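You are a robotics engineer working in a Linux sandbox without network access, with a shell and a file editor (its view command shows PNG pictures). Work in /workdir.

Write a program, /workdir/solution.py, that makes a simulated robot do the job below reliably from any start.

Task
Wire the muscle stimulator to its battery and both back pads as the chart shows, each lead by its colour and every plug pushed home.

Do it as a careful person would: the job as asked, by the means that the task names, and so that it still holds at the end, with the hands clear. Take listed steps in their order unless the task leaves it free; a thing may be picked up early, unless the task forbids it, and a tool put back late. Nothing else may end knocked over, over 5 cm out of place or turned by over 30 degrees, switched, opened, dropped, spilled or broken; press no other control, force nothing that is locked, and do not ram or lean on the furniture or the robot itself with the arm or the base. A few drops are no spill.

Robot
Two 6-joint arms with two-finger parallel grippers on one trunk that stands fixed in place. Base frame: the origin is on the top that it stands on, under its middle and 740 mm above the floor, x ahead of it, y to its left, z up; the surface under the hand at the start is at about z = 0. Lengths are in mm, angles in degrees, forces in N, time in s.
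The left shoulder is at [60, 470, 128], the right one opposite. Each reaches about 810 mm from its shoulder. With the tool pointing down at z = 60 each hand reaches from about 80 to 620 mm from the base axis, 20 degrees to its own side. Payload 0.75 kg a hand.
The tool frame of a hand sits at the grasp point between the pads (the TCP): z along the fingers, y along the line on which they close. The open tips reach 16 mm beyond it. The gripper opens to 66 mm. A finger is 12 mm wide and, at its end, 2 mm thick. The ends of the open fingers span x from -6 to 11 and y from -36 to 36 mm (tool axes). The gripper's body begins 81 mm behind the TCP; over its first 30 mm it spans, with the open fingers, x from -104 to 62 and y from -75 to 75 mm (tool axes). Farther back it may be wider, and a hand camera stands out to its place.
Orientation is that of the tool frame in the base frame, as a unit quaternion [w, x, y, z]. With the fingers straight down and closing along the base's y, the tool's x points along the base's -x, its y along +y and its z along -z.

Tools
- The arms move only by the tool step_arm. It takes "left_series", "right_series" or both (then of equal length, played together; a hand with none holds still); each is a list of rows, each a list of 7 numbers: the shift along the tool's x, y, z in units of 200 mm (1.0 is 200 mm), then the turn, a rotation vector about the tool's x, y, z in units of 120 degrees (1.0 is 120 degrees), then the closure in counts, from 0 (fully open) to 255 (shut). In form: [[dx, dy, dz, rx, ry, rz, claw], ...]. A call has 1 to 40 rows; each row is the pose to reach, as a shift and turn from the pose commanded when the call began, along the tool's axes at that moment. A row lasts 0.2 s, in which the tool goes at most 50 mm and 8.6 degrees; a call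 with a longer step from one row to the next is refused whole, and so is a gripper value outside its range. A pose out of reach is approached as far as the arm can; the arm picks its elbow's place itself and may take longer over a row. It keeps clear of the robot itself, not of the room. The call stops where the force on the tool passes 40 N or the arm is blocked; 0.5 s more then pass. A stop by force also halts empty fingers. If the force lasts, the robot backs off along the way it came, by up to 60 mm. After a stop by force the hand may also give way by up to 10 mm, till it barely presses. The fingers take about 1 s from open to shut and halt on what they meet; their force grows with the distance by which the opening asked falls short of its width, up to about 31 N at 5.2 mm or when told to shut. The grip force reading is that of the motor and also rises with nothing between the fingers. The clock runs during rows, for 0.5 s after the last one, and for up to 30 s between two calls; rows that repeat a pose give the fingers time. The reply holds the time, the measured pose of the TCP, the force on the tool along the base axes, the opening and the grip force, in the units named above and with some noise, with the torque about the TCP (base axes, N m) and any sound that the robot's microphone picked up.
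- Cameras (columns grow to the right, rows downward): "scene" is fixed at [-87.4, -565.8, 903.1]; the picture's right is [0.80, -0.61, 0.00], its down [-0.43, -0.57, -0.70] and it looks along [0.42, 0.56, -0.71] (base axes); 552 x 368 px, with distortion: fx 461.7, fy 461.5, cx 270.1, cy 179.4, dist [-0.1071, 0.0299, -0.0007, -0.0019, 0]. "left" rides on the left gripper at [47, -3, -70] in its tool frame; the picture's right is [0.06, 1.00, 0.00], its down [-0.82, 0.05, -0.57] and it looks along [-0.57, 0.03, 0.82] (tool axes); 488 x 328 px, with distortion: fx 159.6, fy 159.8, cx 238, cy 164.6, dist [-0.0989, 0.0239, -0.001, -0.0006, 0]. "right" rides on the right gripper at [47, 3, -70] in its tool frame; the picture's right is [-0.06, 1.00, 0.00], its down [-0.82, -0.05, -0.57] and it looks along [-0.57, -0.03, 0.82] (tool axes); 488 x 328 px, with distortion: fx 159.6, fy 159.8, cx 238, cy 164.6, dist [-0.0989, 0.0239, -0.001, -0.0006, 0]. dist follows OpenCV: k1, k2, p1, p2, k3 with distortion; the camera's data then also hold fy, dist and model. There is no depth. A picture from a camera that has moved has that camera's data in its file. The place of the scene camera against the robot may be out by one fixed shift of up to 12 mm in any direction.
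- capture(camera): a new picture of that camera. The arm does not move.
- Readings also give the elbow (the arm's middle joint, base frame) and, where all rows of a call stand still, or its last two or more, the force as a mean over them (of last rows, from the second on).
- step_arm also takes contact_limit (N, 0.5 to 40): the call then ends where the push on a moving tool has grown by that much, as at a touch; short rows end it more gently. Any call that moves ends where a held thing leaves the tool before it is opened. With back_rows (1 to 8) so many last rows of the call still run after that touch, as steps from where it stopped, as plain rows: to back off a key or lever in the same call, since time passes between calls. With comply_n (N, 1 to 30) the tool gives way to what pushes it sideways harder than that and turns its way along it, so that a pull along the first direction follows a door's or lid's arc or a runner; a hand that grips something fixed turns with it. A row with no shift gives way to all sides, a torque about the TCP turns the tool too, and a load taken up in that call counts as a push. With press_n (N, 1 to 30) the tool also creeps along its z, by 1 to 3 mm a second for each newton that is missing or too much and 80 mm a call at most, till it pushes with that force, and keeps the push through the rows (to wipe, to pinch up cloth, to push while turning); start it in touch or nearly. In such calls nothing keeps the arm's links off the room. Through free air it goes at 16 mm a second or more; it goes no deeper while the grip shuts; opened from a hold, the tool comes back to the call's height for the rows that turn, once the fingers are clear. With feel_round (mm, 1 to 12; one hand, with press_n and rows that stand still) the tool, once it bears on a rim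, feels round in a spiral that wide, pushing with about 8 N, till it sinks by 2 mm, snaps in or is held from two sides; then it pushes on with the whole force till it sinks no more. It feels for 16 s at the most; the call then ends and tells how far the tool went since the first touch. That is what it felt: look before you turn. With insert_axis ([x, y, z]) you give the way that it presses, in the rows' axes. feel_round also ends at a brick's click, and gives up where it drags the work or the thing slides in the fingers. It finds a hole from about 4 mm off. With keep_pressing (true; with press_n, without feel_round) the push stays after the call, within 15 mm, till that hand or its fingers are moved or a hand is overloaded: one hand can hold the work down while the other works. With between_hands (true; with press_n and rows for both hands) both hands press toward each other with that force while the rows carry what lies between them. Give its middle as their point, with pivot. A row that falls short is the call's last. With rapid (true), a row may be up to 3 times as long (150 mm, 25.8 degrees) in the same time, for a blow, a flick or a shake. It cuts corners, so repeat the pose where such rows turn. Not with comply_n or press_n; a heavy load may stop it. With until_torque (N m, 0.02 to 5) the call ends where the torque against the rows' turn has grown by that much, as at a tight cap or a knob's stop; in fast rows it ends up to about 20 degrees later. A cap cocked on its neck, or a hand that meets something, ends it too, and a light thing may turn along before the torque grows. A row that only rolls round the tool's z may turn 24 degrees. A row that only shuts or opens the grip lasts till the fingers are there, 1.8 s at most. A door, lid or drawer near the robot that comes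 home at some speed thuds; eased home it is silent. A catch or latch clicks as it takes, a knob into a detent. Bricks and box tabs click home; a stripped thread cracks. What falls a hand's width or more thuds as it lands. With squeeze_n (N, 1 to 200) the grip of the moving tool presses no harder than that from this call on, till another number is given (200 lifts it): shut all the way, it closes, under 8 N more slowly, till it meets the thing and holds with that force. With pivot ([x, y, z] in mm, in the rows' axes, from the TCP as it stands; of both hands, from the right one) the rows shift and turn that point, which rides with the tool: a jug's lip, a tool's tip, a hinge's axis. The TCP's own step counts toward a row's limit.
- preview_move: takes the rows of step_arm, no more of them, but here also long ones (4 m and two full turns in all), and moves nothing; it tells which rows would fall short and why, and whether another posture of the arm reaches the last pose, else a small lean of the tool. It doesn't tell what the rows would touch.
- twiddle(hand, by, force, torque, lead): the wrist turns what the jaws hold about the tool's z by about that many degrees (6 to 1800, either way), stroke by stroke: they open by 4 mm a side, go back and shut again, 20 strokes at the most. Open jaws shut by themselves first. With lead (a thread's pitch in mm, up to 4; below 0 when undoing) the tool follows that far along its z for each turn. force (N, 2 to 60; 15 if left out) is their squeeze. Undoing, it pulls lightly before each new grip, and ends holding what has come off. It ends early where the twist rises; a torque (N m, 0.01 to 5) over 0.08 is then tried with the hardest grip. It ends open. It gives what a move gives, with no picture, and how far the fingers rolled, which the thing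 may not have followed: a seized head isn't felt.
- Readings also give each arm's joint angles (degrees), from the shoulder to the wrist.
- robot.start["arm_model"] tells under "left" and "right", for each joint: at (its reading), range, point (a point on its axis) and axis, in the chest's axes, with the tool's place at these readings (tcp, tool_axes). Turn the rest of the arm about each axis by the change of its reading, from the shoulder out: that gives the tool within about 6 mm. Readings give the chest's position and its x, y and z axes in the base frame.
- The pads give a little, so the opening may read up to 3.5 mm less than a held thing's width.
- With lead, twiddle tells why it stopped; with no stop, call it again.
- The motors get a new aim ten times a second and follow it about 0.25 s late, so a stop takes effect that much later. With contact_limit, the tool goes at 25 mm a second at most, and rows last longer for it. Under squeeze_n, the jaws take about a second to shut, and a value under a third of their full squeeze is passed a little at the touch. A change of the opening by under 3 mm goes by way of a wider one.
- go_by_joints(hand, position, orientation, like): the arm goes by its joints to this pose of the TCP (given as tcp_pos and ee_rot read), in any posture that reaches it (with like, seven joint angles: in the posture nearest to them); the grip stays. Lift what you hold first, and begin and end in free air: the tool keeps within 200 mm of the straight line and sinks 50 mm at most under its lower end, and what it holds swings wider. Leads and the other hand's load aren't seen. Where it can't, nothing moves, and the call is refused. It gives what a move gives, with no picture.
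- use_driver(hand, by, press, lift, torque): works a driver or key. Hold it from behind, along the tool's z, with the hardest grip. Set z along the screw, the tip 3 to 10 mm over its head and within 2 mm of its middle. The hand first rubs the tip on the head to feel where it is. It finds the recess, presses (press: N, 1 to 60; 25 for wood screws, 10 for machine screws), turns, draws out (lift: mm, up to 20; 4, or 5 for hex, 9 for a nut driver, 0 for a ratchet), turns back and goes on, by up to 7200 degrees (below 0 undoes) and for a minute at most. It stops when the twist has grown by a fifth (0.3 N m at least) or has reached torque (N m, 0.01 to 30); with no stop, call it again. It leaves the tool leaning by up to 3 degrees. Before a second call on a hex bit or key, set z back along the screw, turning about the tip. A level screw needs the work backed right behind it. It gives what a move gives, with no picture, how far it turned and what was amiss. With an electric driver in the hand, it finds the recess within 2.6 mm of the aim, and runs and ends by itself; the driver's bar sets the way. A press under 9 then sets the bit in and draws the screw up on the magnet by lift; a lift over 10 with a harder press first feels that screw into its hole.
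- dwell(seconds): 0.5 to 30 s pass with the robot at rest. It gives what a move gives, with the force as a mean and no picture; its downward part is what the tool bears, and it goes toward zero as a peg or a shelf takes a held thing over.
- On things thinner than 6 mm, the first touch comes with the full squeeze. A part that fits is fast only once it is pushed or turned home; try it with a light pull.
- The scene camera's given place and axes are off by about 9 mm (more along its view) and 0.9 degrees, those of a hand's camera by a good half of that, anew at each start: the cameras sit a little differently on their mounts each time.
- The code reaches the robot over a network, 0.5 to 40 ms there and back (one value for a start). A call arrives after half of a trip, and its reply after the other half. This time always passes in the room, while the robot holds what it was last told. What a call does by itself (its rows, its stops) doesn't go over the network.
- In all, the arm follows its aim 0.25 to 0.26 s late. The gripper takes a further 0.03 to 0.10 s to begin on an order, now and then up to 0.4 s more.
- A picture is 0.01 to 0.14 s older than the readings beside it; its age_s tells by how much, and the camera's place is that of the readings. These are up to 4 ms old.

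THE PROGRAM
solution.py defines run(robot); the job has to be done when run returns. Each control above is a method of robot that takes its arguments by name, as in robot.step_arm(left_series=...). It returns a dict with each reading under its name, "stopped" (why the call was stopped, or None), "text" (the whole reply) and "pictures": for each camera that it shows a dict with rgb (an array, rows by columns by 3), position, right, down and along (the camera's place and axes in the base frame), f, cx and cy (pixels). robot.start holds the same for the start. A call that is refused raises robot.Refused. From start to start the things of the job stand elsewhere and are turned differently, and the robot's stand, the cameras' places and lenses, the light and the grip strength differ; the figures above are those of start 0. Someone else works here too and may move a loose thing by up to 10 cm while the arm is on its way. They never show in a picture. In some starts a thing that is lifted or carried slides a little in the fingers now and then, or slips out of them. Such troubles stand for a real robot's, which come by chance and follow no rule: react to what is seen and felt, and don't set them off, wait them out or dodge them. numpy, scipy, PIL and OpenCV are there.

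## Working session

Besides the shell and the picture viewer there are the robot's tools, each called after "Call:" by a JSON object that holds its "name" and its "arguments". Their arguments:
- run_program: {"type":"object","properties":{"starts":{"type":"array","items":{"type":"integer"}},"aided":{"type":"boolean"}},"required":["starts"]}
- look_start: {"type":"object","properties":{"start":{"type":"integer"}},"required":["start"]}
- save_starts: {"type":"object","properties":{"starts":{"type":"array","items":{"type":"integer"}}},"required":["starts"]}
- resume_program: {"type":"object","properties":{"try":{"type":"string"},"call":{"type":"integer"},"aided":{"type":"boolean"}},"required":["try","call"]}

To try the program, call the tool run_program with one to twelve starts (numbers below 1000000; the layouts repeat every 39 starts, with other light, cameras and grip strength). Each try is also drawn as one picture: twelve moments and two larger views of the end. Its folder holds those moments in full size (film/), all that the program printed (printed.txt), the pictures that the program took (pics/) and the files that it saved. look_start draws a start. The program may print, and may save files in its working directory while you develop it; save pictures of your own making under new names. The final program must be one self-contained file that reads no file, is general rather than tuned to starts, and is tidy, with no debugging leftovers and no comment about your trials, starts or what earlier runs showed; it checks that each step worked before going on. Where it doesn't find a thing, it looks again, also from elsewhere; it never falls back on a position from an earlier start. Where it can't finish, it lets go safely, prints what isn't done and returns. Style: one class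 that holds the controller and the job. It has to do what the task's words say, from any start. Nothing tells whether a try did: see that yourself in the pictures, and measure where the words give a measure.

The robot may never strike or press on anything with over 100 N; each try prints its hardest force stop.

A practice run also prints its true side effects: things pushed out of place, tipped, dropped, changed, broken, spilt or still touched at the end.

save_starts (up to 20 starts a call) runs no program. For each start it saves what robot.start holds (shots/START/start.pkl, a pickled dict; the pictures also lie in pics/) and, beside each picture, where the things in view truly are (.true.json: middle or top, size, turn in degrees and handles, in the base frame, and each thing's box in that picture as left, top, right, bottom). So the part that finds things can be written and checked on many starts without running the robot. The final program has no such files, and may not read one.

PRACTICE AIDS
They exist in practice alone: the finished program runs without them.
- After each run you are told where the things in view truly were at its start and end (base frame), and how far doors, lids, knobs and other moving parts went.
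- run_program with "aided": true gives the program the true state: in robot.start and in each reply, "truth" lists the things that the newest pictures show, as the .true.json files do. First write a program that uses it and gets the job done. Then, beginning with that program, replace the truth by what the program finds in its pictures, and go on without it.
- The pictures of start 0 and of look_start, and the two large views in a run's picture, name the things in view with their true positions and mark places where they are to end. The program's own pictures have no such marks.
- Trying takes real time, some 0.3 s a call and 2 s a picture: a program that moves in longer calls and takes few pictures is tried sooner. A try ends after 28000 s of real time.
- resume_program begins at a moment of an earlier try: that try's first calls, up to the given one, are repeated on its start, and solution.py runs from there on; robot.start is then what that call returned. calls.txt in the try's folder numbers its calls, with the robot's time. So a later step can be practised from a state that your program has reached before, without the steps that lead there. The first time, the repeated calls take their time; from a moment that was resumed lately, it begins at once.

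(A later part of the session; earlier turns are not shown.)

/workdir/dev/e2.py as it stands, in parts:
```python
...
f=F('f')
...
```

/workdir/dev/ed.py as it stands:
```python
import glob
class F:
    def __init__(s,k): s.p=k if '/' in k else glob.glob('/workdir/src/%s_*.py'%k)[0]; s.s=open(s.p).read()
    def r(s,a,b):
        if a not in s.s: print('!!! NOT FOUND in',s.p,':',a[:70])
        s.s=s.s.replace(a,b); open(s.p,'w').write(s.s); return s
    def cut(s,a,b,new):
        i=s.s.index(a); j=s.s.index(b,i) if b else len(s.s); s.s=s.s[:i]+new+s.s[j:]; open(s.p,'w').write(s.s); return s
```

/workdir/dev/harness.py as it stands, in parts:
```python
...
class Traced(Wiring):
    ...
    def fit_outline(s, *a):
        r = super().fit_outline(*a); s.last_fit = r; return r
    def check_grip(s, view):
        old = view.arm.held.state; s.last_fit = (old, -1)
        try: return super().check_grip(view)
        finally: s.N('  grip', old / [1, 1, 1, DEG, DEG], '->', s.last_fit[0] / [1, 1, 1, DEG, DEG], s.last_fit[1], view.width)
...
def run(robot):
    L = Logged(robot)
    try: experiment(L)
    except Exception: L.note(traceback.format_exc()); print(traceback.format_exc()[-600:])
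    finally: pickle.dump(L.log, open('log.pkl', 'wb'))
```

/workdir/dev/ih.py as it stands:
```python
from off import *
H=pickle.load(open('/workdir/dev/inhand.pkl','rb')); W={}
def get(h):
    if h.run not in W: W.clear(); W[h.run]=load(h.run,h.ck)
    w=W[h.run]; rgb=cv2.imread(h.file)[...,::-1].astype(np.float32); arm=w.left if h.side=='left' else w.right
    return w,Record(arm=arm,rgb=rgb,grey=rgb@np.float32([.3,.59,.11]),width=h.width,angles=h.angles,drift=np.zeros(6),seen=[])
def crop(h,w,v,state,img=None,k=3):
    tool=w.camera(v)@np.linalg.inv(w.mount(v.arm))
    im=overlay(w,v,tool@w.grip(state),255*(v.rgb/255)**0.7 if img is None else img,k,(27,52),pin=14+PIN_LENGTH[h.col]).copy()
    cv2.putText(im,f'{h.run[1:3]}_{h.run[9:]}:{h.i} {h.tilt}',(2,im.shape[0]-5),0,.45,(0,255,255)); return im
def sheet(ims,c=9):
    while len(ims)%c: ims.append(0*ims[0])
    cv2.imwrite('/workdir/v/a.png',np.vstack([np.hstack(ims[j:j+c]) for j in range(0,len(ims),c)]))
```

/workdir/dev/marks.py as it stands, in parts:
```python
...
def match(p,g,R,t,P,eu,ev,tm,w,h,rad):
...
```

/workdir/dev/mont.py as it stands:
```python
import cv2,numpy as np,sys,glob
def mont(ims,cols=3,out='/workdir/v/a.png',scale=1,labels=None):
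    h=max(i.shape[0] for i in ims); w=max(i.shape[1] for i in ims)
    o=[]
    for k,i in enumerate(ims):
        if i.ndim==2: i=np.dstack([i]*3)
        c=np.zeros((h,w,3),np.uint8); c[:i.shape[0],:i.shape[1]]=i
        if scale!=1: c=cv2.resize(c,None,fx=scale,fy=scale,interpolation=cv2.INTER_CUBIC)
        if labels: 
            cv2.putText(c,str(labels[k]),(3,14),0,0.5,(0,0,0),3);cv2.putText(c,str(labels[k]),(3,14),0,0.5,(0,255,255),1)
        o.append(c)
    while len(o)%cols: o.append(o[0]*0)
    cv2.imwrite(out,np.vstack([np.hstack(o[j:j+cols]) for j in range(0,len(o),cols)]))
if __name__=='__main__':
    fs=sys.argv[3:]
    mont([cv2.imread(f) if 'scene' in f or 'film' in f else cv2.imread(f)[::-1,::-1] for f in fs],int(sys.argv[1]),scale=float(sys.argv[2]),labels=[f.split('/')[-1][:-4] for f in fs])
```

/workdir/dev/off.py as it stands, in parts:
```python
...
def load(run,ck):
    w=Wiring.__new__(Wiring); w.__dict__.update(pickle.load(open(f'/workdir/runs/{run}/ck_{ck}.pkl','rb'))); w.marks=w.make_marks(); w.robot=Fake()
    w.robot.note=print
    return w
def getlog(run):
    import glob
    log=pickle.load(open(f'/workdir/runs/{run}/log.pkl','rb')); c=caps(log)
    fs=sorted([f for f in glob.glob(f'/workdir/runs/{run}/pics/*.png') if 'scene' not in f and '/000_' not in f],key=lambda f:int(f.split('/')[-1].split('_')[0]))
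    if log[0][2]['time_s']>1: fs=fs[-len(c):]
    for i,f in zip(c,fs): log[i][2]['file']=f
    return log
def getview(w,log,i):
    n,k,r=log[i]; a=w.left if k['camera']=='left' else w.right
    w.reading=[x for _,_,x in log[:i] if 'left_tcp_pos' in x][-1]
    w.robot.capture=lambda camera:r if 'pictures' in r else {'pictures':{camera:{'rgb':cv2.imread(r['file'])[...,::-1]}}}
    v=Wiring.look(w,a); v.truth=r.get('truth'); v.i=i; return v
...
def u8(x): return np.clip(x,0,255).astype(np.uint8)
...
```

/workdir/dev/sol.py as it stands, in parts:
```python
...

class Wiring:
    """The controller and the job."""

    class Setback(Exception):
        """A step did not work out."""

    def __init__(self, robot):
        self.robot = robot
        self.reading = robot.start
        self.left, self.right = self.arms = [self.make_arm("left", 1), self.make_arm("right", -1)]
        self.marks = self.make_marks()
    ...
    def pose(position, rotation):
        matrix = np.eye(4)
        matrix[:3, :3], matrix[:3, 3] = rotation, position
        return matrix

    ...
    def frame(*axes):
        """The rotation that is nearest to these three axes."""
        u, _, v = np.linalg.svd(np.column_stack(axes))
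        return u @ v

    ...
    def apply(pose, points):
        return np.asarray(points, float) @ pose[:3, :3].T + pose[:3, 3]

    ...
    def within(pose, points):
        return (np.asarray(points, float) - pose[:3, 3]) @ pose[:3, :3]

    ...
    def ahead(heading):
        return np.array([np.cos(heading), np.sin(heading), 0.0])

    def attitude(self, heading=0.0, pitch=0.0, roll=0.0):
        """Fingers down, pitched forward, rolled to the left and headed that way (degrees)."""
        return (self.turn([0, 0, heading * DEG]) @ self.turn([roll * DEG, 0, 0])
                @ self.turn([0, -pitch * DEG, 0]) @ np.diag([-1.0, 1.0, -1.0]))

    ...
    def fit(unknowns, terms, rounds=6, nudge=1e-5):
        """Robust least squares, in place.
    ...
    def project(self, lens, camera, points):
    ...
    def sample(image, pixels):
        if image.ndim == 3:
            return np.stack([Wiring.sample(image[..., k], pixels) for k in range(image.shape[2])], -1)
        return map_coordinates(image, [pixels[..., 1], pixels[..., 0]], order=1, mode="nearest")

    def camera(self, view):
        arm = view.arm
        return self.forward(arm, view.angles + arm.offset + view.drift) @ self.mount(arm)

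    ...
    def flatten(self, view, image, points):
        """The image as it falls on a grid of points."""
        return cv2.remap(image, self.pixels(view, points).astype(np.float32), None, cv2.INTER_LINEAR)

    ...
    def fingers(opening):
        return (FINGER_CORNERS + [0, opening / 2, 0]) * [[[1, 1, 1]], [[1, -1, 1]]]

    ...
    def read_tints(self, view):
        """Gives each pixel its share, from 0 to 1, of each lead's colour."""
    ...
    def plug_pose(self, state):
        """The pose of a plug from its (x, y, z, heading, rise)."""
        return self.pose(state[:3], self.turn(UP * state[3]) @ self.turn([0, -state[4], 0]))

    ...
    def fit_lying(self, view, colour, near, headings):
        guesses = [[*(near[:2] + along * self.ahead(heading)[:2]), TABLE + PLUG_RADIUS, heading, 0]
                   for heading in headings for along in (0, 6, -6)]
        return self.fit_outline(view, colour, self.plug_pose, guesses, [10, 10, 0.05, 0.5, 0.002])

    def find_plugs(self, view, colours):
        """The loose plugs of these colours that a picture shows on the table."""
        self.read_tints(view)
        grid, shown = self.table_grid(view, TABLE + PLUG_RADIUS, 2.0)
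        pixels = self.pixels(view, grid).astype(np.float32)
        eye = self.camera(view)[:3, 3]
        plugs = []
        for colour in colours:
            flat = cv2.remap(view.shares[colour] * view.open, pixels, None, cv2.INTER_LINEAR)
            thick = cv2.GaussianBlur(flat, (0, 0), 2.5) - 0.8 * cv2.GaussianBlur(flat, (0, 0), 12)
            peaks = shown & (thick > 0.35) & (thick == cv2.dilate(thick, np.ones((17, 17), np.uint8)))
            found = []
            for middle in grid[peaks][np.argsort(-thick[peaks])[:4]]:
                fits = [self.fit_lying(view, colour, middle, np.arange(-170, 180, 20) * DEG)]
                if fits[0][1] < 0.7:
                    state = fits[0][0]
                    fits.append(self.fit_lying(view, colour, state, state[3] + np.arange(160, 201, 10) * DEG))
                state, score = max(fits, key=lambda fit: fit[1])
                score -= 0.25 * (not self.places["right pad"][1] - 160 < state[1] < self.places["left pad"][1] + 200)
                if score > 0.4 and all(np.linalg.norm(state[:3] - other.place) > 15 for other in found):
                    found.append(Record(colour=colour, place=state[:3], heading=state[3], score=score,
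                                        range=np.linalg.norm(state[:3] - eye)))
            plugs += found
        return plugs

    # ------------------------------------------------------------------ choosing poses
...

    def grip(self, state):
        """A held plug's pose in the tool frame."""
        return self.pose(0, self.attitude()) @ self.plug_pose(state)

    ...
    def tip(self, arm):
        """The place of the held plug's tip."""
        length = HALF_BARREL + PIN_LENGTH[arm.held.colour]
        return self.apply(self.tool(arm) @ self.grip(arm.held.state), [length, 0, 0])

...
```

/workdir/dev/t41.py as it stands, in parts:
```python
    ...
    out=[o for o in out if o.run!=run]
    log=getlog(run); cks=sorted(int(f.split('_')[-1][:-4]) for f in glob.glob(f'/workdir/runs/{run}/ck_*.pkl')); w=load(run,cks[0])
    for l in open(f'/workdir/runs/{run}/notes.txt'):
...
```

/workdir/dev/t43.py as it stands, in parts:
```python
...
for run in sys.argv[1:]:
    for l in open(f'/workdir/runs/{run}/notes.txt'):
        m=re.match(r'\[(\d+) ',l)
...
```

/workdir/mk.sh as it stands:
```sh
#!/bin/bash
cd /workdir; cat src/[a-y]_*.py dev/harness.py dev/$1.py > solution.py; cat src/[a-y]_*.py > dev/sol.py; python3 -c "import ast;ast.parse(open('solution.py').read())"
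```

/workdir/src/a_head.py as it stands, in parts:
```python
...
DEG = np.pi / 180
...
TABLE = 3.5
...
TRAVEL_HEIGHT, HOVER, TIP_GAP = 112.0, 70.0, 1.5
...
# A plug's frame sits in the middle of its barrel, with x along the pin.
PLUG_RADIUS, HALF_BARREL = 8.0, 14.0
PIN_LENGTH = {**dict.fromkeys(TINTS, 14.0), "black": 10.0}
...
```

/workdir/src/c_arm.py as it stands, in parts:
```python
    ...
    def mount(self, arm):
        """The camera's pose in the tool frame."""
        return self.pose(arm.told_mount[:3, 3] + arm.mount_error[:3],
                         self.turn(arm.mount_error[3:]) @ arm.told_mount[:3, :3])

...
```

```bash
cd /workdir/dev; cp -r ../src /workdir/dev/src_013; python3 - <<'E'
from ed import F
F('a').r('''PLUG_RADIUS, HALF_BARREL = 8.0, 14.0''','''PLUG_RADIUS, HALF_BARREL, CABLE_RADIUS = 8.0, 14.0, 2.1''').r('''

class Wiring:''','''# Edges of a held plug's barrel, each from one (along, radius, degrees from the top) to another.
PLUG_EDGES = np.array([
    [(along, radius * np.sin(angle * DEG), radius * np.cos(angle * DEG))
     for along, radius, angle in np.linspace(start, end, 13)]
    for start, end in [((13.7, 7.9, -70), (13.7, 7.9, 0)), ((13.7, 7.9, 0), (13.7, 7.9, 70)),
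                       ((-13.1, 7.6, 95), (-13.1, 7.6, 140)), ((-13.1, 7.6, -95), (-13.1, 7.6, -140)),
                       ((-12, 7.85, 86), (13, 7.85, 86)), ((-12, 7.85, -86), (13, 7.85, -86)),
                       ((-13.2, 7.4, -60), (-13.2, 7.4, 60))]])


class Wiring:''')
F('e').r('''                    found.append(Record(colour=colour, place=state[:3], heading=state[3], score=score,
                                        range=np.linalg.norm(state[:3] - eye)))
            plugs += found
        return plugs
''','''                    found.append(Record(colour=colour, place=state[:3], heading=state[3], radius=PLUG_RADIUS,
                                        behind=0, score=score, range=np.linalg.norm(state[:3] - eye)))
            plugs += found
        return plugs

    def trace_cable(self, view, plug):
        """The spots, so far behind a lying plug, at which its cable is seen."""
        share, spots = view.shares[plug.colour] * view.open, []
        place, heading = plug.place - 25 * self.ahead(plug.heading), plug.heading
        for behind in range(30, 105, 5):
            place = np.r_[place[:2], max(place[2] - 0.8, TABLE + CABLE_RADIUS)]
            bends = np.arange(-24, 25, 3) * DEG
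            rays = [[place - length * self.ahead(heading + bend) for length in range(3, 15, 2)] for bend in bends]
            seen = self.flatten(view, share, np.array(rays)).mean(1) - 0.5 * abs(bends)
            heading += bends[seen.argmax()]
            place = place - 5 * self.ahead(heading)
            if seen.max() > 0.3 and behind > 30:
                spots.append(Record(colour=plug.colour, place=place, heading=heading,
                                    radius=CABLE_RADIUS, behind=behind))
        return spots

    def crowding(self, view, spot):
        """The share of stray cable where the fingers would close round a plug or a spot of its cable."""
        along, across = np.meshgrid(np.linspace(-13, 11, 17), np.linspace(-1, 1, 23) * (spot.radius + 9))
        points = self.apply(self.plug_pose([*spot.place, spot.heading, 0]), np.dstack([along, across, 0 * along]))
        stray = [self.flatten(view, share * view.open, points)
                 * (colour != spot.colour or abs(across) > spot.radius + 4) for colour, share in view.shares.items()]
        return np.mean(np.max(stray, axis=0) > 0.5)

    def snagged(self, view):
        """Whether another lead seems to hang in the lifted fingers."""
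        self.read_tints(view)
        x, y = np.mgrid[-14:24:0.6, -14:14:0.6]
        pixels = self.project(view.arm.lens, self.mount(view.arm), np.dstack([x, y, 8 + 0 * x]))
        disc = cv2.getStructuringElement(cv2.MORPH_ELLIPSE, (5, 5))
        return max(np.mean(self.sample(cv2.morphologyEx(share * view.open, cv2.MORPH_OPEN, disc), pixels) > 0.5)
                   for colour, share in view.shares.items() if colour != view.arm.held.colour)

    def grip(self, state):
        """A held plug's pose in the tool frame."""
        return self.pose(0, self.attitude()) @ self.plug_pose(state)

    def fit_grip(self, view, expected):
        """The state of the plug in the fingers, found by its edges, and how clear these are."""
        level = np.log(cv2.GaussianBlur(view.rgb, (0, 0), 0.6) + 15)
        # The plug may lie farther forward, nearer to the camera, or with its pin higher.
        modes = np.array([[1, 0, 0, 0, 0], [-0.5, 0, 0.87, 0, 0], [0, 0, 0, 0, DEG]])
        changes = np.array(list(itertools.product(np.arange(-12, 12, 0.6), [0], range(-24, 25, 4))))
        for scale in (1, 1, 1, 0.5, 0.25, 0):
            edges = [self.apply(self.grip(state), PLUG_EDGES) for state in expected + changes @ modes]
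            pixels = self.project(view.arm.lens, self.mount(view.arm), edges)
            along = np.gradient(pixels, axis=2)
            along *= 0.8 / np.linalg.norm(along, axis=-1, keepdims=True)
            steps = [np.linalg.norm(self.sample(level, pixels + step) - self.sample(level, pixels - step), axis=-1)
                     for step in (along[..., ::-1] * [1, -1], along)]
            scores = (np.sqrt(steps[0] + 0.01) - np.sqrt(steps[1] + 0.01)).mean((1, 2))
            best = np.argmax(scores - np.log1p(np.abs(changes) / [3, 3, 6]) @ [0.02, 0.05, 0.025])
            change = changes[best]
            changes = change + scale * np.array(list(itertools.product((-1, 0, 1), repeat=3))) * [0.4, 1.5, 2]
        return expected + change @ modes, scores[best]
''')
F('f').cut('    def grip(self, state):','    def check_grip','')
E
cd ..; ./mk.sh x3; cd dev; cat > t45.py <<'E'
from ih import *
import time
last=None; S=[]
for h in H:
    if not h.run.startswith('013') or h.pushed: continue
    key=(h.run,h.take)
    if key!=last: print('\n',h.run[9:],h.take,h.col[:3],end=': '); last=key; c=0
    c+=1
    if c>4: continue
    w,v=get(h); e=h.state+[2,0,0,0,0]; t=time.time(); s,sc=w.fit_grip(v,e); t=time.time()-t; d=(s-e)/[1,1,1,1,DEG]; v.arm.held=Record(colour=h.col); sn=w.snagged(v)
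    print('(%.1f %.1f p%.0f %.2f%s)'%(d[0],d[2],d[4],sc,' SN%.3f'%sn if sn and c<3 else ''),end=' ')
print(t)
E
python3 t45.py | sed 's/0\.0 /0 /g; s/ 0\./ ./g'
```

```text
!!! NOT FOUND in /workdir/src/a_head.py : 

class Wiring:

 21 25 yel: Traceback (most recent call last):
  File "/workdir/dev/t45.py", line 10, in <module>
    w,v=get(h); e=h.state+[2,0,0,0,0]; t=time.time(); s,sc=w.fit_grip(v,e); t=time.time()-t; d=(s-e)/[1,1,1,1,DEG]; v.arm.held=Record(colour=h.col); sn=w.snagged(v)
                                                           ~~~~~~~~~~^^^^^
  File "/workdir/dev/sol.py", line 880, in fit_grip
    edges = [self.apply(self.grip(state), PLUG_EDGES) for state in expected + changes @ modes]
                                          ^^^^^^^^^^
NameError: name 'PLUG_EDGES' is not defined. Did you mean: 'PLUG_RADIUS'?
```

```bash
cd /workdir/dev; tail -c 100 ../src/a_head.py | cat -A | tail -3; head -3 ../src/b_geom.py | cat -A; python3 - <<'E'
from ed import F
F('a').r('''[(-20, 2.1), (-33, 2.1)])]
''','''[(-20, 2.1), (-33, 2.1)])]
# Edges of a held plug's barrel, each from one (along, radius, degrees from the top) to another.
PLUG_EDGES = np.array([
    [(along, radius * np.sin(angle * DEG), radius * np.cos(angle * DEG))
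     for along, radius, angle in np.linspace(start, end, 13)]
    for start, end in [((13.7, 7.9, -70), (13.7, 7.9, 0)), ((13.7, 7.9, 0), (13.7, 7.9, 70)),
                       ((-13.1, 7.6, 95), (-13.1, 7.6, 140)), ((-13.1, 7.6, -95), (-13.1, 7.6, -140)),
                       ((-12, 7.85, 86), (13, 7.85, 86)), ((-12, 7.85, -86), (13, 7.85, -86)),
                       ((-13.2, 7.4, -60), (-13.2, 7.4, 60))]])
''')
E
cd ..; ./mk.sh x3; cd dev; python3 t45.py | sed 's/0\.0 /0 /g; s/ 0\./ ./g'
```

```text
rings in ([(13.7, 8), (-12.7, 8), (-14, 6.7)], [(-10, 5.5), (-24, 3.1)], [(-20, 2.1), (-33, 2.1)])]$
$
$
class Wiring:$

 21 25 yel: (-0.2 0 p0 .32) (-0.4 0 p-1 .35) (-0.5 0 p-3 .36) (-0.5 0 p-2 .34) 
 21 71 yel: (-0.1 0 p0 .31) (-0 0 p0 .38) (0.1 0 p0 .37) (0.1 0 p1 .39) 
 21 105 blu: (1.1 -1.0 p0 .28 SN0.010) (-0 0 p-2 .33) 
 21 123 blu: (-0.6 0 p0 .29) (-0.8 0 p-1 .23) (-0.8 0 p-1 .35) (-0.9 0 p-2 .35) 
 21 167 blu: (-1.0 0 p-2 .30 SN0.052) (-1.2 0 p-2 .23) (-1.1 0 p-1 .27) (-1.2 0 p-2 .27) 
 21 200 bla: (-0 0 p0 .41) (0.4 -1.0 p0 .35) (0.8 -1.6 p0 .38) 
 21 222 bla: (0.7 -1.3 p-2 .31) (0.8 -1.6 p-1 .30) (0.8 -1.6 p-1 .43) (0.7 -1.3 p-1 .41) 
 21 271 bla: (0.5 0 p-5 .26) (0.8 0 p0 .24) (0.5 0 p-6 .35) 
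 21 292 bla: (1.0 0 p-3 .29) (0.6 0 p0 .33) (1.0 0 p-3 .39) 
 21 315 bla: (0.1 0 p2 .32) (-0 0 p0 .38) (0.1 0 p1 .34) 
 21 337 bla: (0.7 0 p-3 .27) (0.5 0 p-4 .37) (0.7 0 p-3 .36) 
 21 359 bla: (0.4 0 p1 .32) (0.3 0 p0 .34) 
 0 28 yel: (1.0 0 p2 .31) (0.8 0 p2 .32) (0.7 0 p3 .31) (0.6 0 p2 .29) 
 0 83 yel: (-0.2 0 p-1 .31) (-0.1 0 p0 .38) (-0.1 0 p0 .34) (-0.1 0 p0 .35) 
 0 115 red: (-0.6 0 p4 .35) (-0.7 0 p0 .29) 
 0 134 red: (1.3 0 p-2 .29 SN0.004) (1.3 0 p-2 .28) (1.5 0 p-1 .25) (1.3 0 p-1 .22) 
 0 169 red: (-0.6 0 p6 .27) (-2.0 3.3 p1 .33 SN0.004) (-0.4 0 p8 .30) (-0.4 0 p8 .28) 
 0 284 red: (-1.3 0 p-3 .32) (-1.2 0 p-1 .35 SN0.005) (-1.3 0 p-2 .35) (-1.3 0 p-1 .34) 
 0 325 blu: (0.7 0 p-3 .24) (0.9 0 p2 .26) (1.2 0 p3 .26) (1.1 0 p3 .24) 
 0 364 blu: (-0.3 0 p-4 .31) (-0.3 0 p0 .34) (-0.2 0 p0 .28) (-0.2 0 p0 .26) 
 0 411 bla: (-2.8 0 p0 .35 SN0.035) (-2.5 0 p2 .28 SN0.036) 
 0 434 bla: (-0.6 0 p-2 .41 SN0.005) (-0.6 0 p0 .33) (-0.5 0 p0 .34) 
 0 456 bla: (-2.3 0 p6 .28 SN0.012) (-1.5 0 p11 .17) (-1.7 0 p11 .29) 
 0 478 bla: (-0.2 0 p6 .26 SN0.068) (-4.3 0 p-20 .22 SN0.076) 
 0 496 bla: (-11.1 2.0 p12 .35 SN0.043) (-9.9 0 p20 .18 SN0.048) 
 2 26 yel: (-0.5 0 p3 .38) (-0.3 0 p0 .34 SN0.008) (-0.3 0 p0 .34) (-0.4 0 p0 .36) 
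 2 71 yel: (-0.7 0 p-3 .31) (-0.7 0 p-1 .37 SN0.045) (-0.6 0 p0 .34) (-0.6 0 p0 .34) 
 2 109 blu: (0.5 0 p-1 .25 SN0.090) (0.2 0 p0 .19 SN0.044) 
 2 126 blu: (3.7 0 p0 .19 SN0.025) (4.4 0 p1 .34 SN0.027) (4.4 0 p1 .21) (4.3 0 p2 .20) 
 2 181 blu: (0.2 0 p0 .41) (0.4 0 p0 .46) (0.5 0 p0 .39) (0.6 0 p0 .36) 
 2 222 bla: (10.5 0 p19 .09 SN0.042) 
 2 241 bla: (-1.2 0 p-1 .41) (-1.2 0 p-6 .39) 
 2 266 bla: (2.3 -2.3 p3 .47 SN0.080) (1.5 0 p0 .31 SN0.038) 
 2 291 bla: (1.1 0 p0 .39) (1.2 0 p1 .40) 
 2 356 red: (-2.6 0 p0 .14) (-2.0 0 p-2 .27) 
 2 378 red: (0.1 0 p1 .42 SN0.009) (-0 0 p0 .32) (-0 0 p0 .29) (-0 0 p0 .26) 
 3 25 yel: (0 -2.3 p0 .38) (0.1 -2.0 p-1 .37 SN0.029) (-1.1 -0.3 p-1 .37) (-0.9 -0.7 p-1 .38) 
 3 67 yel: (-0.7 0 p-1 .37 SN0.054) (-0.7 0 p0 .42) (-0.6 0 p0 .41) (-0.7 0 p0 .43) 
 3 101 blu: (0.4 0 p-3 .33) (0.6 0 p0 .33 SN0.008) 
 3 119 blu: (0.4 0 p0 .36) (0.4 0 p0 .37) (0.5 0 p0 .32) (0.5 0 p0 .31) 
 3 158 blu: (-0.6 -1.3 p-2 .43) (-0.5 -1.0 p0 .47) (-0.4 -1.3 p0 .43) (-0.3 -1.3 p0 .38) 
 3 193 red: (0 -2.0 p0 .46) (-0.5 -0.7 p-1 .39 SN0.011) (-0.8 0 p-1 .31) (-1.0 0 p-1 .29) 
 3 230 red: (-0.8 0 p-1 .42) (-0.3 0 p1 .40 SN0.008) (-0.2 0 p2 .37) (-0.2 0 p2 .36) 
 3 265 bla: (2.7 -3.3 p2 .54) (2.0 -2.0 p0 .40) (1.9 -1.6 p0 .49) 
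 3 286 bla: (2.2 -1.6 p0 .46) (1.7 -1.0 p1 .36) 
 3 311 bla: (-0.5 0 p-1 .32) (-0.6 0 p0 .45) 
 3 329 bla: (1.9 0 p-1 .36) (1.8 0 p-1 .35) 
 3 362 bla: (0.8 2.9 p-10 .38) (1.3 2.0 p-9 .38) 
 4 31 blu: (-0 0 p-1 .29) (0.2 0 p1 .39 SN0.006) (0.2 0 p1 .42) (0.2 0 p1 .39) 
 4 91 blu: (-0.5 0 p14 .45) (-0.6 0 p0 .15 SN0.038) (-0 0 p20 .19) 
 4 117 blu: (0.9 0 p-1 .37 SN0.001) (0.7 2.0 p22 .26 SN0.050) (0.8 2.3 p28 .28) 
 4 145 blu: (0.2 0 p0 .37) (0.1 0 p6 .32 SN0.078) (-0.2 0 p10 .41) 
 4 183 blu: (-9.9 0 p0 .16) (2.5 0 p-24 .21 SN0.153) (1.4 0 p-20 .24) 
 4 218 blu: (6.2 0 p1 .01) .05844473838806152
```

```bash
cd /workdir/dev; sed -i 's/level = np.log(cv2.GaussianBlur(view.rgb, (0, 0), 0.6) + 15)/level = cv2.GaussianBlur(view.rgb, (0, 0), 0.6) \/ 100/' ../src/e_plugs.py; cd ..; ./mk.sh x3; cd dev; cat > t46.py <<'E'
from ih import *
last=None; D={}; ims=[]
for h in H:
    if h.pushed: continue
    key=(h.run,h.take); w,v=get(h); e=h.state+[2,0,0,0,0]; s,sc=w.fit_grip(v,e)
    M=w.mount(v.arm); tip=lambda s:w.within(M,w.apply(w.grip(s),[28,0,0])); a,b=tip(s),tip(e)
    D.setdefault(key,[]).append([(a[1]/a[2]-b[1]/b[2])*b[2],a[2]-b[2],(s-e)[4]/DEG,sc])
    if key!=last:
        v.arm.held=Record(colour=h.col); sn=w.snagged(v); last=key
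        if sn>0.006: im=crop(h,w,v,s); cv2.putText(im,'%.3f'%sn,(2,15),0,.5,(0,255,255)); ims.append(im)
A=np.vstack(list(D.values())); print(np.percentile(A,[2,10,25,50,75,90,98],axis=0).T)
print('within take',np.percentile([np.std(d,0) for d in D.values() if len(d)>2],[50,75,90],axis=0).T)
print(np.array(D[('013_start0',169)]))
sheet(ims)
E
python3 t46.py
```

```text
[[-5.13 -1.52 -0.91 -0.08  0.62  1.43  4.07]
 [-5.31 -1.17 -0.35  0.    0.52  1.29  3.13]
 [-6.48 -2.   -1.    0.    0.25  2.   11.24]
 [ 0.12  0.2   0.25  0.3   0.35  0.4   0.45]]
within take [[0.24 0.36 0.68]
 [0.17 0.46 1.33]
 [0.54 0.89 3.29]
 [0.03 0.05 0.07]]
[[ 1.91 -2.27  6.    0.22]
 [ 0.55 -4.61  0.    0.28]
 [ 1.55 -1.3   4.    0.22]
 [ 1.35 -2.08  3.    0.22]]
```

View /workdir/v/a.png

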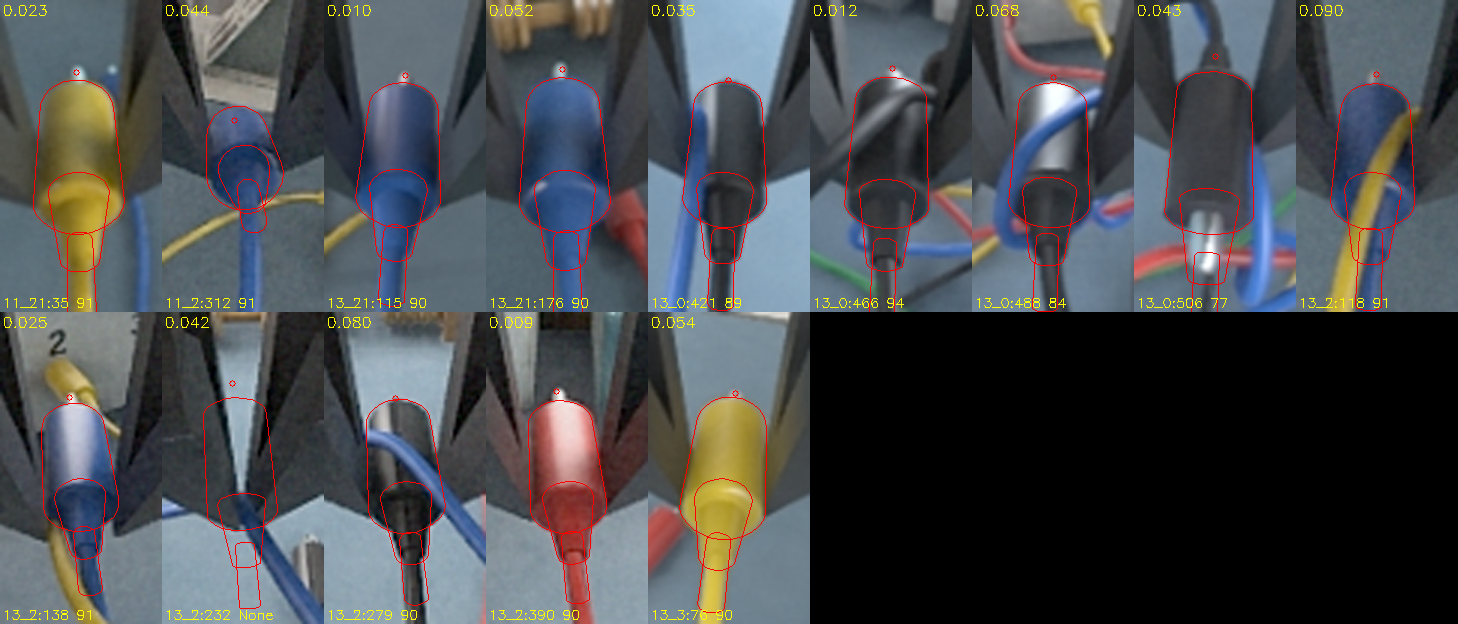

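```bash
cd /workdir/dev; python3 - <<'E'
from ed import F
F('e').r('''                fits = [self.fit_lying(view, colour, middle, np.arange(-170, 180, 20) * DEG)]
                if fits[0][1] < 0.7:
                    state = fits[0][0]
                    fits.append(self.fit_lying(view, colour, state, state[3] + np.arange(160, 201, 10) * DEG))
                state, score = max(fits, key=lambda fit: fit[1])
                score -= 0.25 * (not self.places["right pad"][1] - 160 < state[1] < self.places["left pad"][1] + 200)
                if score > 0.4 and all(np.linalg.norm(state[:3] - other.place) > 15 for other in found):
                    found.append(Record(colour=colour, place=state[:3], heading=state[3], radius=PLUG_RADIUS,
                                        behind=0, score=score, range=np.linalg.norm(state[:3] - eye)))
''','''                plug = self.fit_lying(view, colour, middle, np.arange(-170, 180, 20) * DEG)
                if plug.score < 0.75:
                    turned = self.fit_lying(view, colour, plug.place, plug.heading + np.arange(160, 201, 10) * DEG)
                    plug = max(plug, turned, key=lambda fit: fit.score)
                if plug.score > 0.36 and all(np.linalg.norm(plug.place - other.place) > 15 for other in found):
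                    found.append(plug)
''').r('''        return self.fit_outline(view, colour, self.plug_pose, guesses, [10, 10, 0.05, 0.5, 0.002])
''','''        state, score = self.fit_outline(view, colour, self.plug_pose, guesses, [10, 10, 0.05, 0.5, 0.002])
        plug = Record(colour=colour, place=state[:3], heading=state[3], radius=PLUG_RADIUS, behind=0,
                      range=np.linalg.norm(state[:3] - self.camera(view)[:3, 3]))
        plug.cable = self.trace_cable(view, plug) if score > 0.3 else []
        astray = not self.places["right pad"][1] - 160 < state[1] < self.places["left pad"][1] + 200
        plug.score = score - 0.25 * astray - 0.03 * (5 - sum(spot.behind < 60 for spot in plug.cable))
        for spot in (plug, *plug.cable):
            spot.crowding = self.crowding(view, spot) if plug.range < CLOSE_RANGE else 0
        return plug
''').r('''        eye = self.camera(view)[:3, 3]
        plugs = []''','''        plugs = []''')
F('a').r('''TRAVEL_HEIGHT, HOVER, TIP_GAP = 112.0, 70.0, 1.5''','''TRAVEL_HEIGHT, HOVER, TIP_GAP, CLOSE_RANGE = 112.0, 70.0, 1.5, 230.0''')
E
cd ..; ./mk.sh x3; cd dev; cat > t47.py <<'E'
from off import *
import re,glob
from ih import sheet
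R=[]
for run in sys.argv[1:]:
    log=getlog(run); cks=sorted(int(f.split('_')[-1][:-4]) for f in glob.glob(f'/workdir/runs/{run}/ck_*.pkl')); want=None
    for l in open(f'/workdir/runs/{run}/notes.txt'):
        m=re.match(r'\[(\d+) ',l)
        if not m: continue
        i=int(m[1])
        if '] take' in l: m=re.search(r'take (\w+)\((-?\d+),(-?\d+)',l); want=(m[1],np.array([float(m[2]),float(m[3])]))
        if '  saw' in l and want and 'file' in log[i][2]:
            w=load(run,max(c for c in cks if c<=i)); v=getview(w,log,i); ps=[p for p in w.find_plugs(v,[want[0]]) if np.linalg.norm(p.place[:2]-want[1])<50]
            if not ps: print('none',run,i,want)
            else:
                p=max(ps,key=lambda p:p.score); c=np.int32(w.pixels(v,p.place)); lo=np.maximum(c-[45,125],0); k=2
                im=np.zeros((150*k,90*k,3),np.uint8); x=cv2.resize(u8(255*(v.rgb/255)**.8)[lo[1]:lo[1]+150,lo[0]:lo[0]+90,::-1],None,fx=k,fy=k,interpolation=cv2.INTER_CUBIC); im[:len(x),:x.shape[1]]=x
                for s in p.cable: cv2.circle(im,np.int32((w.pixels(v,s.place)-lo+.5)*k).tolist(),2,(255,255,255) if s.crowding<.01 else (255,0,255),-1)
                im=im[::-1,::-1].copy(); cv2.putText(im,'%s:%d c%.3f s%.2f'%(run[9:],i,p.crowding,p.score),(2,12),0,.45,(0,255,255)); R.append((p.crowding,im))
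            want=None
R.sort(key=lambda r:-r[0]); print(np.array([r[0] for r in R])*100); sheet([r[1] for r in R[:24]],8)
E
python3 t47.py 013_start21 013_start0 013_start2 013_start3 013_start4
```

```text
none 013_start21 270 ('black', array([315., 217.]))
none 013_start2 265 ('black', array([300., 205.]))
none 013_start2 427 ('red', array([248., 153.]))
[28.9  26.34 21.74 21.23 20.72 19.95 19.69 19.18 17.9  17.65 15.86 15.35 15.09 15.09 14.83 14.07 13.55 13.3  11.76 10.74 10.23 10.23  9.97  9.21  8.44  8.44  8.44  8.18  7.93  7.67  7.42  7.16  6.91
  6.65  6.65  6.14  5.88  5.37  5.37  5.12  4.86  3.07  2.81  1.53  1.53  0.51  0.    0.    0.    0.    0.    0.    0.    0.    0.    0.    0.    0.    0.    0.    0.    0.    0.    0.    0.    0.
  0.    0.  ]
```

View /workdir/v/a.png

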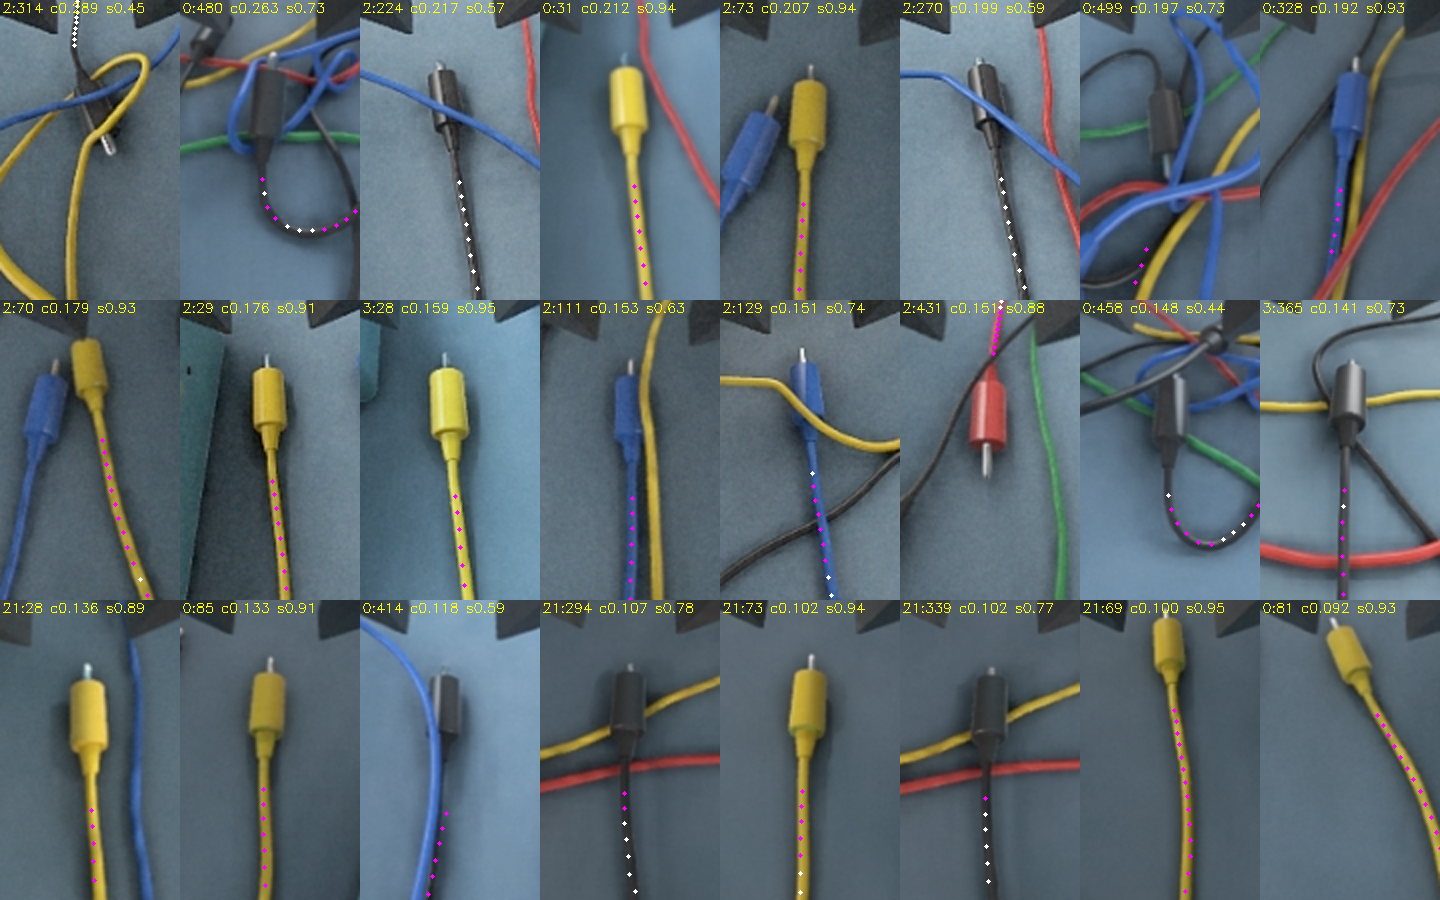

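```bash
cd /workdir/dev; python3 - <<'E'
from ed import F
F('e').cut('    def trace_cable','    def snagged','''    def trace_cable(self, view, plug):
        """The spots by which a lying plug can be taken if its barrel is not free: its pin and its cable."""
        def spot(behind):
            return Record(colour=plug.colour, place=place, heading=heading, radius=CABLE_RADIUS, behind=behind)

        share = view.shares[plug.colour] * view.open
        place, heading = plug.place + 25 * self.ahead(plug.heading), plug.heading
        spots, place = [spot(-25)], plug.place - 21 * self.ahead(heading)
        for behind in range(26, 90, 5):
            bends = np.arange(-24, 25, 3) * DEG * min((behind - 21) / 15, 1)
            rays = [[place - length * self.ahead(heading + bend) for length in range(3, 15, 2)] for bend in bends]
            seen = self.flatten(view, share, np.array(rays)).mean(1) - 0.5 * abs(bends)
            heading += bends[seen.argmax()]
            place = np.r_[(place - 5 * self.ahead(heading))[:2], max(place[2] - 1.5, TABLE + CABLE_RADIUS)]
            spots += [spot(behind)] if seen.max() > 0.3 else []
        return spots

    def crowding(self, view, spot):
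        """How much stray cable lies on and beside a spot where fingers would close; 0 for none."""
        along, across = np.meshgrid(np.linspace(-13, 3 + spot.radius, 20), np.linspace(-1, 1, 27) * (spot.radius + 6.5))
        points = self.apply(self.plug_pose([*spot.place, spot.heading, 0]), np.dstack([along, across, 0 * along]))
        dark = self.flatten(view, view.level[..., 1], points) < -0.35
        stray = np.any([(self.flatten(view, share * view.open, points) > 0.6) & (colour != "black" or dark)
                        & (colour != spot.colour or abs(across) > spot.radius + 3)
                        for colour, share in view.shares.items()], axis=0)
        beside = max(stray[side * across > spot.radius + 1].mean() for side in (1, -1))
        return 10 * stray[abs(across) < 7].mean() + 1.2 * beside

''').r('''        plug.cable = self.trace_cable(view, plug) if score > 0.3 else []
''','''        plug.handles = self.trace_cable(view, plug) if score > 0.3 else []
''').r('''0.03 * (5 - sum(spot.behind < 60 for spot in plug.cable))''','''0.03 * (5 - sum(30 < spot.behind < 55 for spot in plug.handles))''').r('(plug, *plug.cable)','(plug, *plug.handles)')
F('/workdir/dev/t47.py').r('p.cable','p.handles').r('s.crowding<.01','s.crowding<.15').r('c%.3f','c%.2f').r('*100','')
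E
cd ..; ./mk.sh x3; cd dev; python3 t47.py 013_start21 013_start0 013_start2 013_start3 013_start4
```

```text
none 013_start21 270 ('black', array([315., 217.]))
none 013_start2 265 ('black', array([300., 205.]))
none 013_start2 427 ('red', array([248., 153.]))
[2.87 2.56 2.5  1.63 0.88 0.79 0.68 0.64 0.59 0.54 0.53 0.48 0.39 0.37 0.36 0.35 0.34 0.3  0.29 0.28 0.28 0.28 0.26 0.25 0.22 0.2  0.19 0.17 0.16 0.16 0.16 0.14 0.14 0.14 0.12 0.12 0.11 0.11 0.1
 0.06 0.05 0.   0.   0.   0.   0.   0.   0.   0.   0.   0.   0.   0.   0.   0.   0.   0.   0.   0.   0.   0.   0.   0.   0.   0.   0.   0.   0.  ]
```

View /workdir/v/a.png

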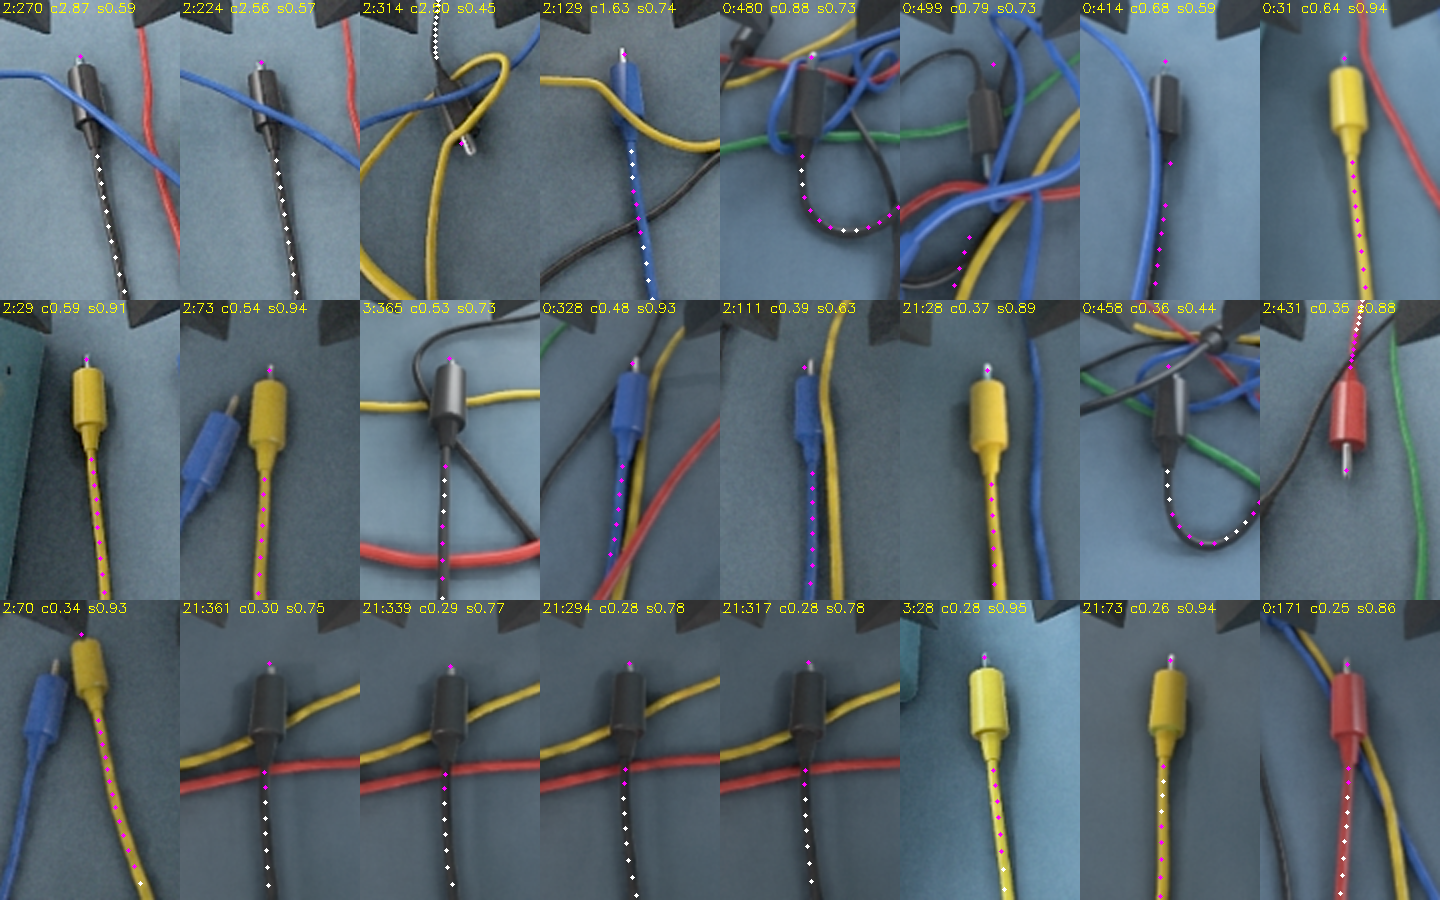

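```bash
cd /workdir/dev; python3 - <<'E'
from ed import F
F('e').cut('    def crowding','    def snagged','''    def crowding(self, view, spot):
        """How much stray cable lies on and beside a spot where fingers would close; 0 for none."""
        along, across = np.meshgrid(np.linspace(-7 - 0.7 * spot.radius, 3 + spot.radius, 20),
                                    np.linspace(-1, 1, 27) * max(spot.radius + 5, 9))
        points = self.apply(self.plug_pose([*spot.place, spot.heading, 0]), np.dstack([along, across, 0 * along]))
        seen = {colour: self.flatten(view, share * view.open, points) > 0.5 for colour, share in view.shares.items()}
        coloured = np.uint8(np.any([mask for colour, mask in seen.items() if colour != "black"], axis=0))
        light = self.flatten(view, view.level.max(2), points)
        seen["black"] &= (light < -0.2) & (cv2.dilate(coloured, np.ones((7, 7), np.uint8)) == 0)
        if spot.behind == 0:
            seen["black"] |= (light < np.median(light, axis=1, keepdims=True) - 0.5) & (abs(across) < 6)
        seen[spot.colour] &= abs(across) > spot.radius + 3
        stray = np.any(list(seen.values()), axis=0)
        beside = max((stray & (side * across > spot.radius + 1)).any(0).mean() for side in (1, -1))
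        return 10 * stray[abs(across) < 7].mean() + beside

''')
E
cd ..; ./mk.sh x3; cd dev; python3 t47.py 013_start21 013_start0 013_start2 013_start3 013_start4
```

```text
none 013_start21 270 ('black', array([315., 217.]))
none 013_start2 265 ('black', array([300., 205.]))
none 013_start2 427 ('red', array([248., 153.]))
[3.09 2.94 2.72 2.5  1.19 1.15 1.   1.   0.95 0.94 0.87 0.85 0.62 0.6  0.54 0.52 0.5  0.5  0.5  0.45 0.4  0.4  0.4  0.38 0.38 0.34 0.33 0.3  0.3  0.3  0.25 0.25 0.23 0.23 0.2  0.19 0.15 0.15 0.15
 0.15 0.1  0.09 0.04 0.04 0.04 0.   0.   0.   0.   0.   0.   0.   0.   0.   0.   0.   0.   0.   0.   0.   0.   0.   0.   0.   0.   0.   0.   0.  ]
```

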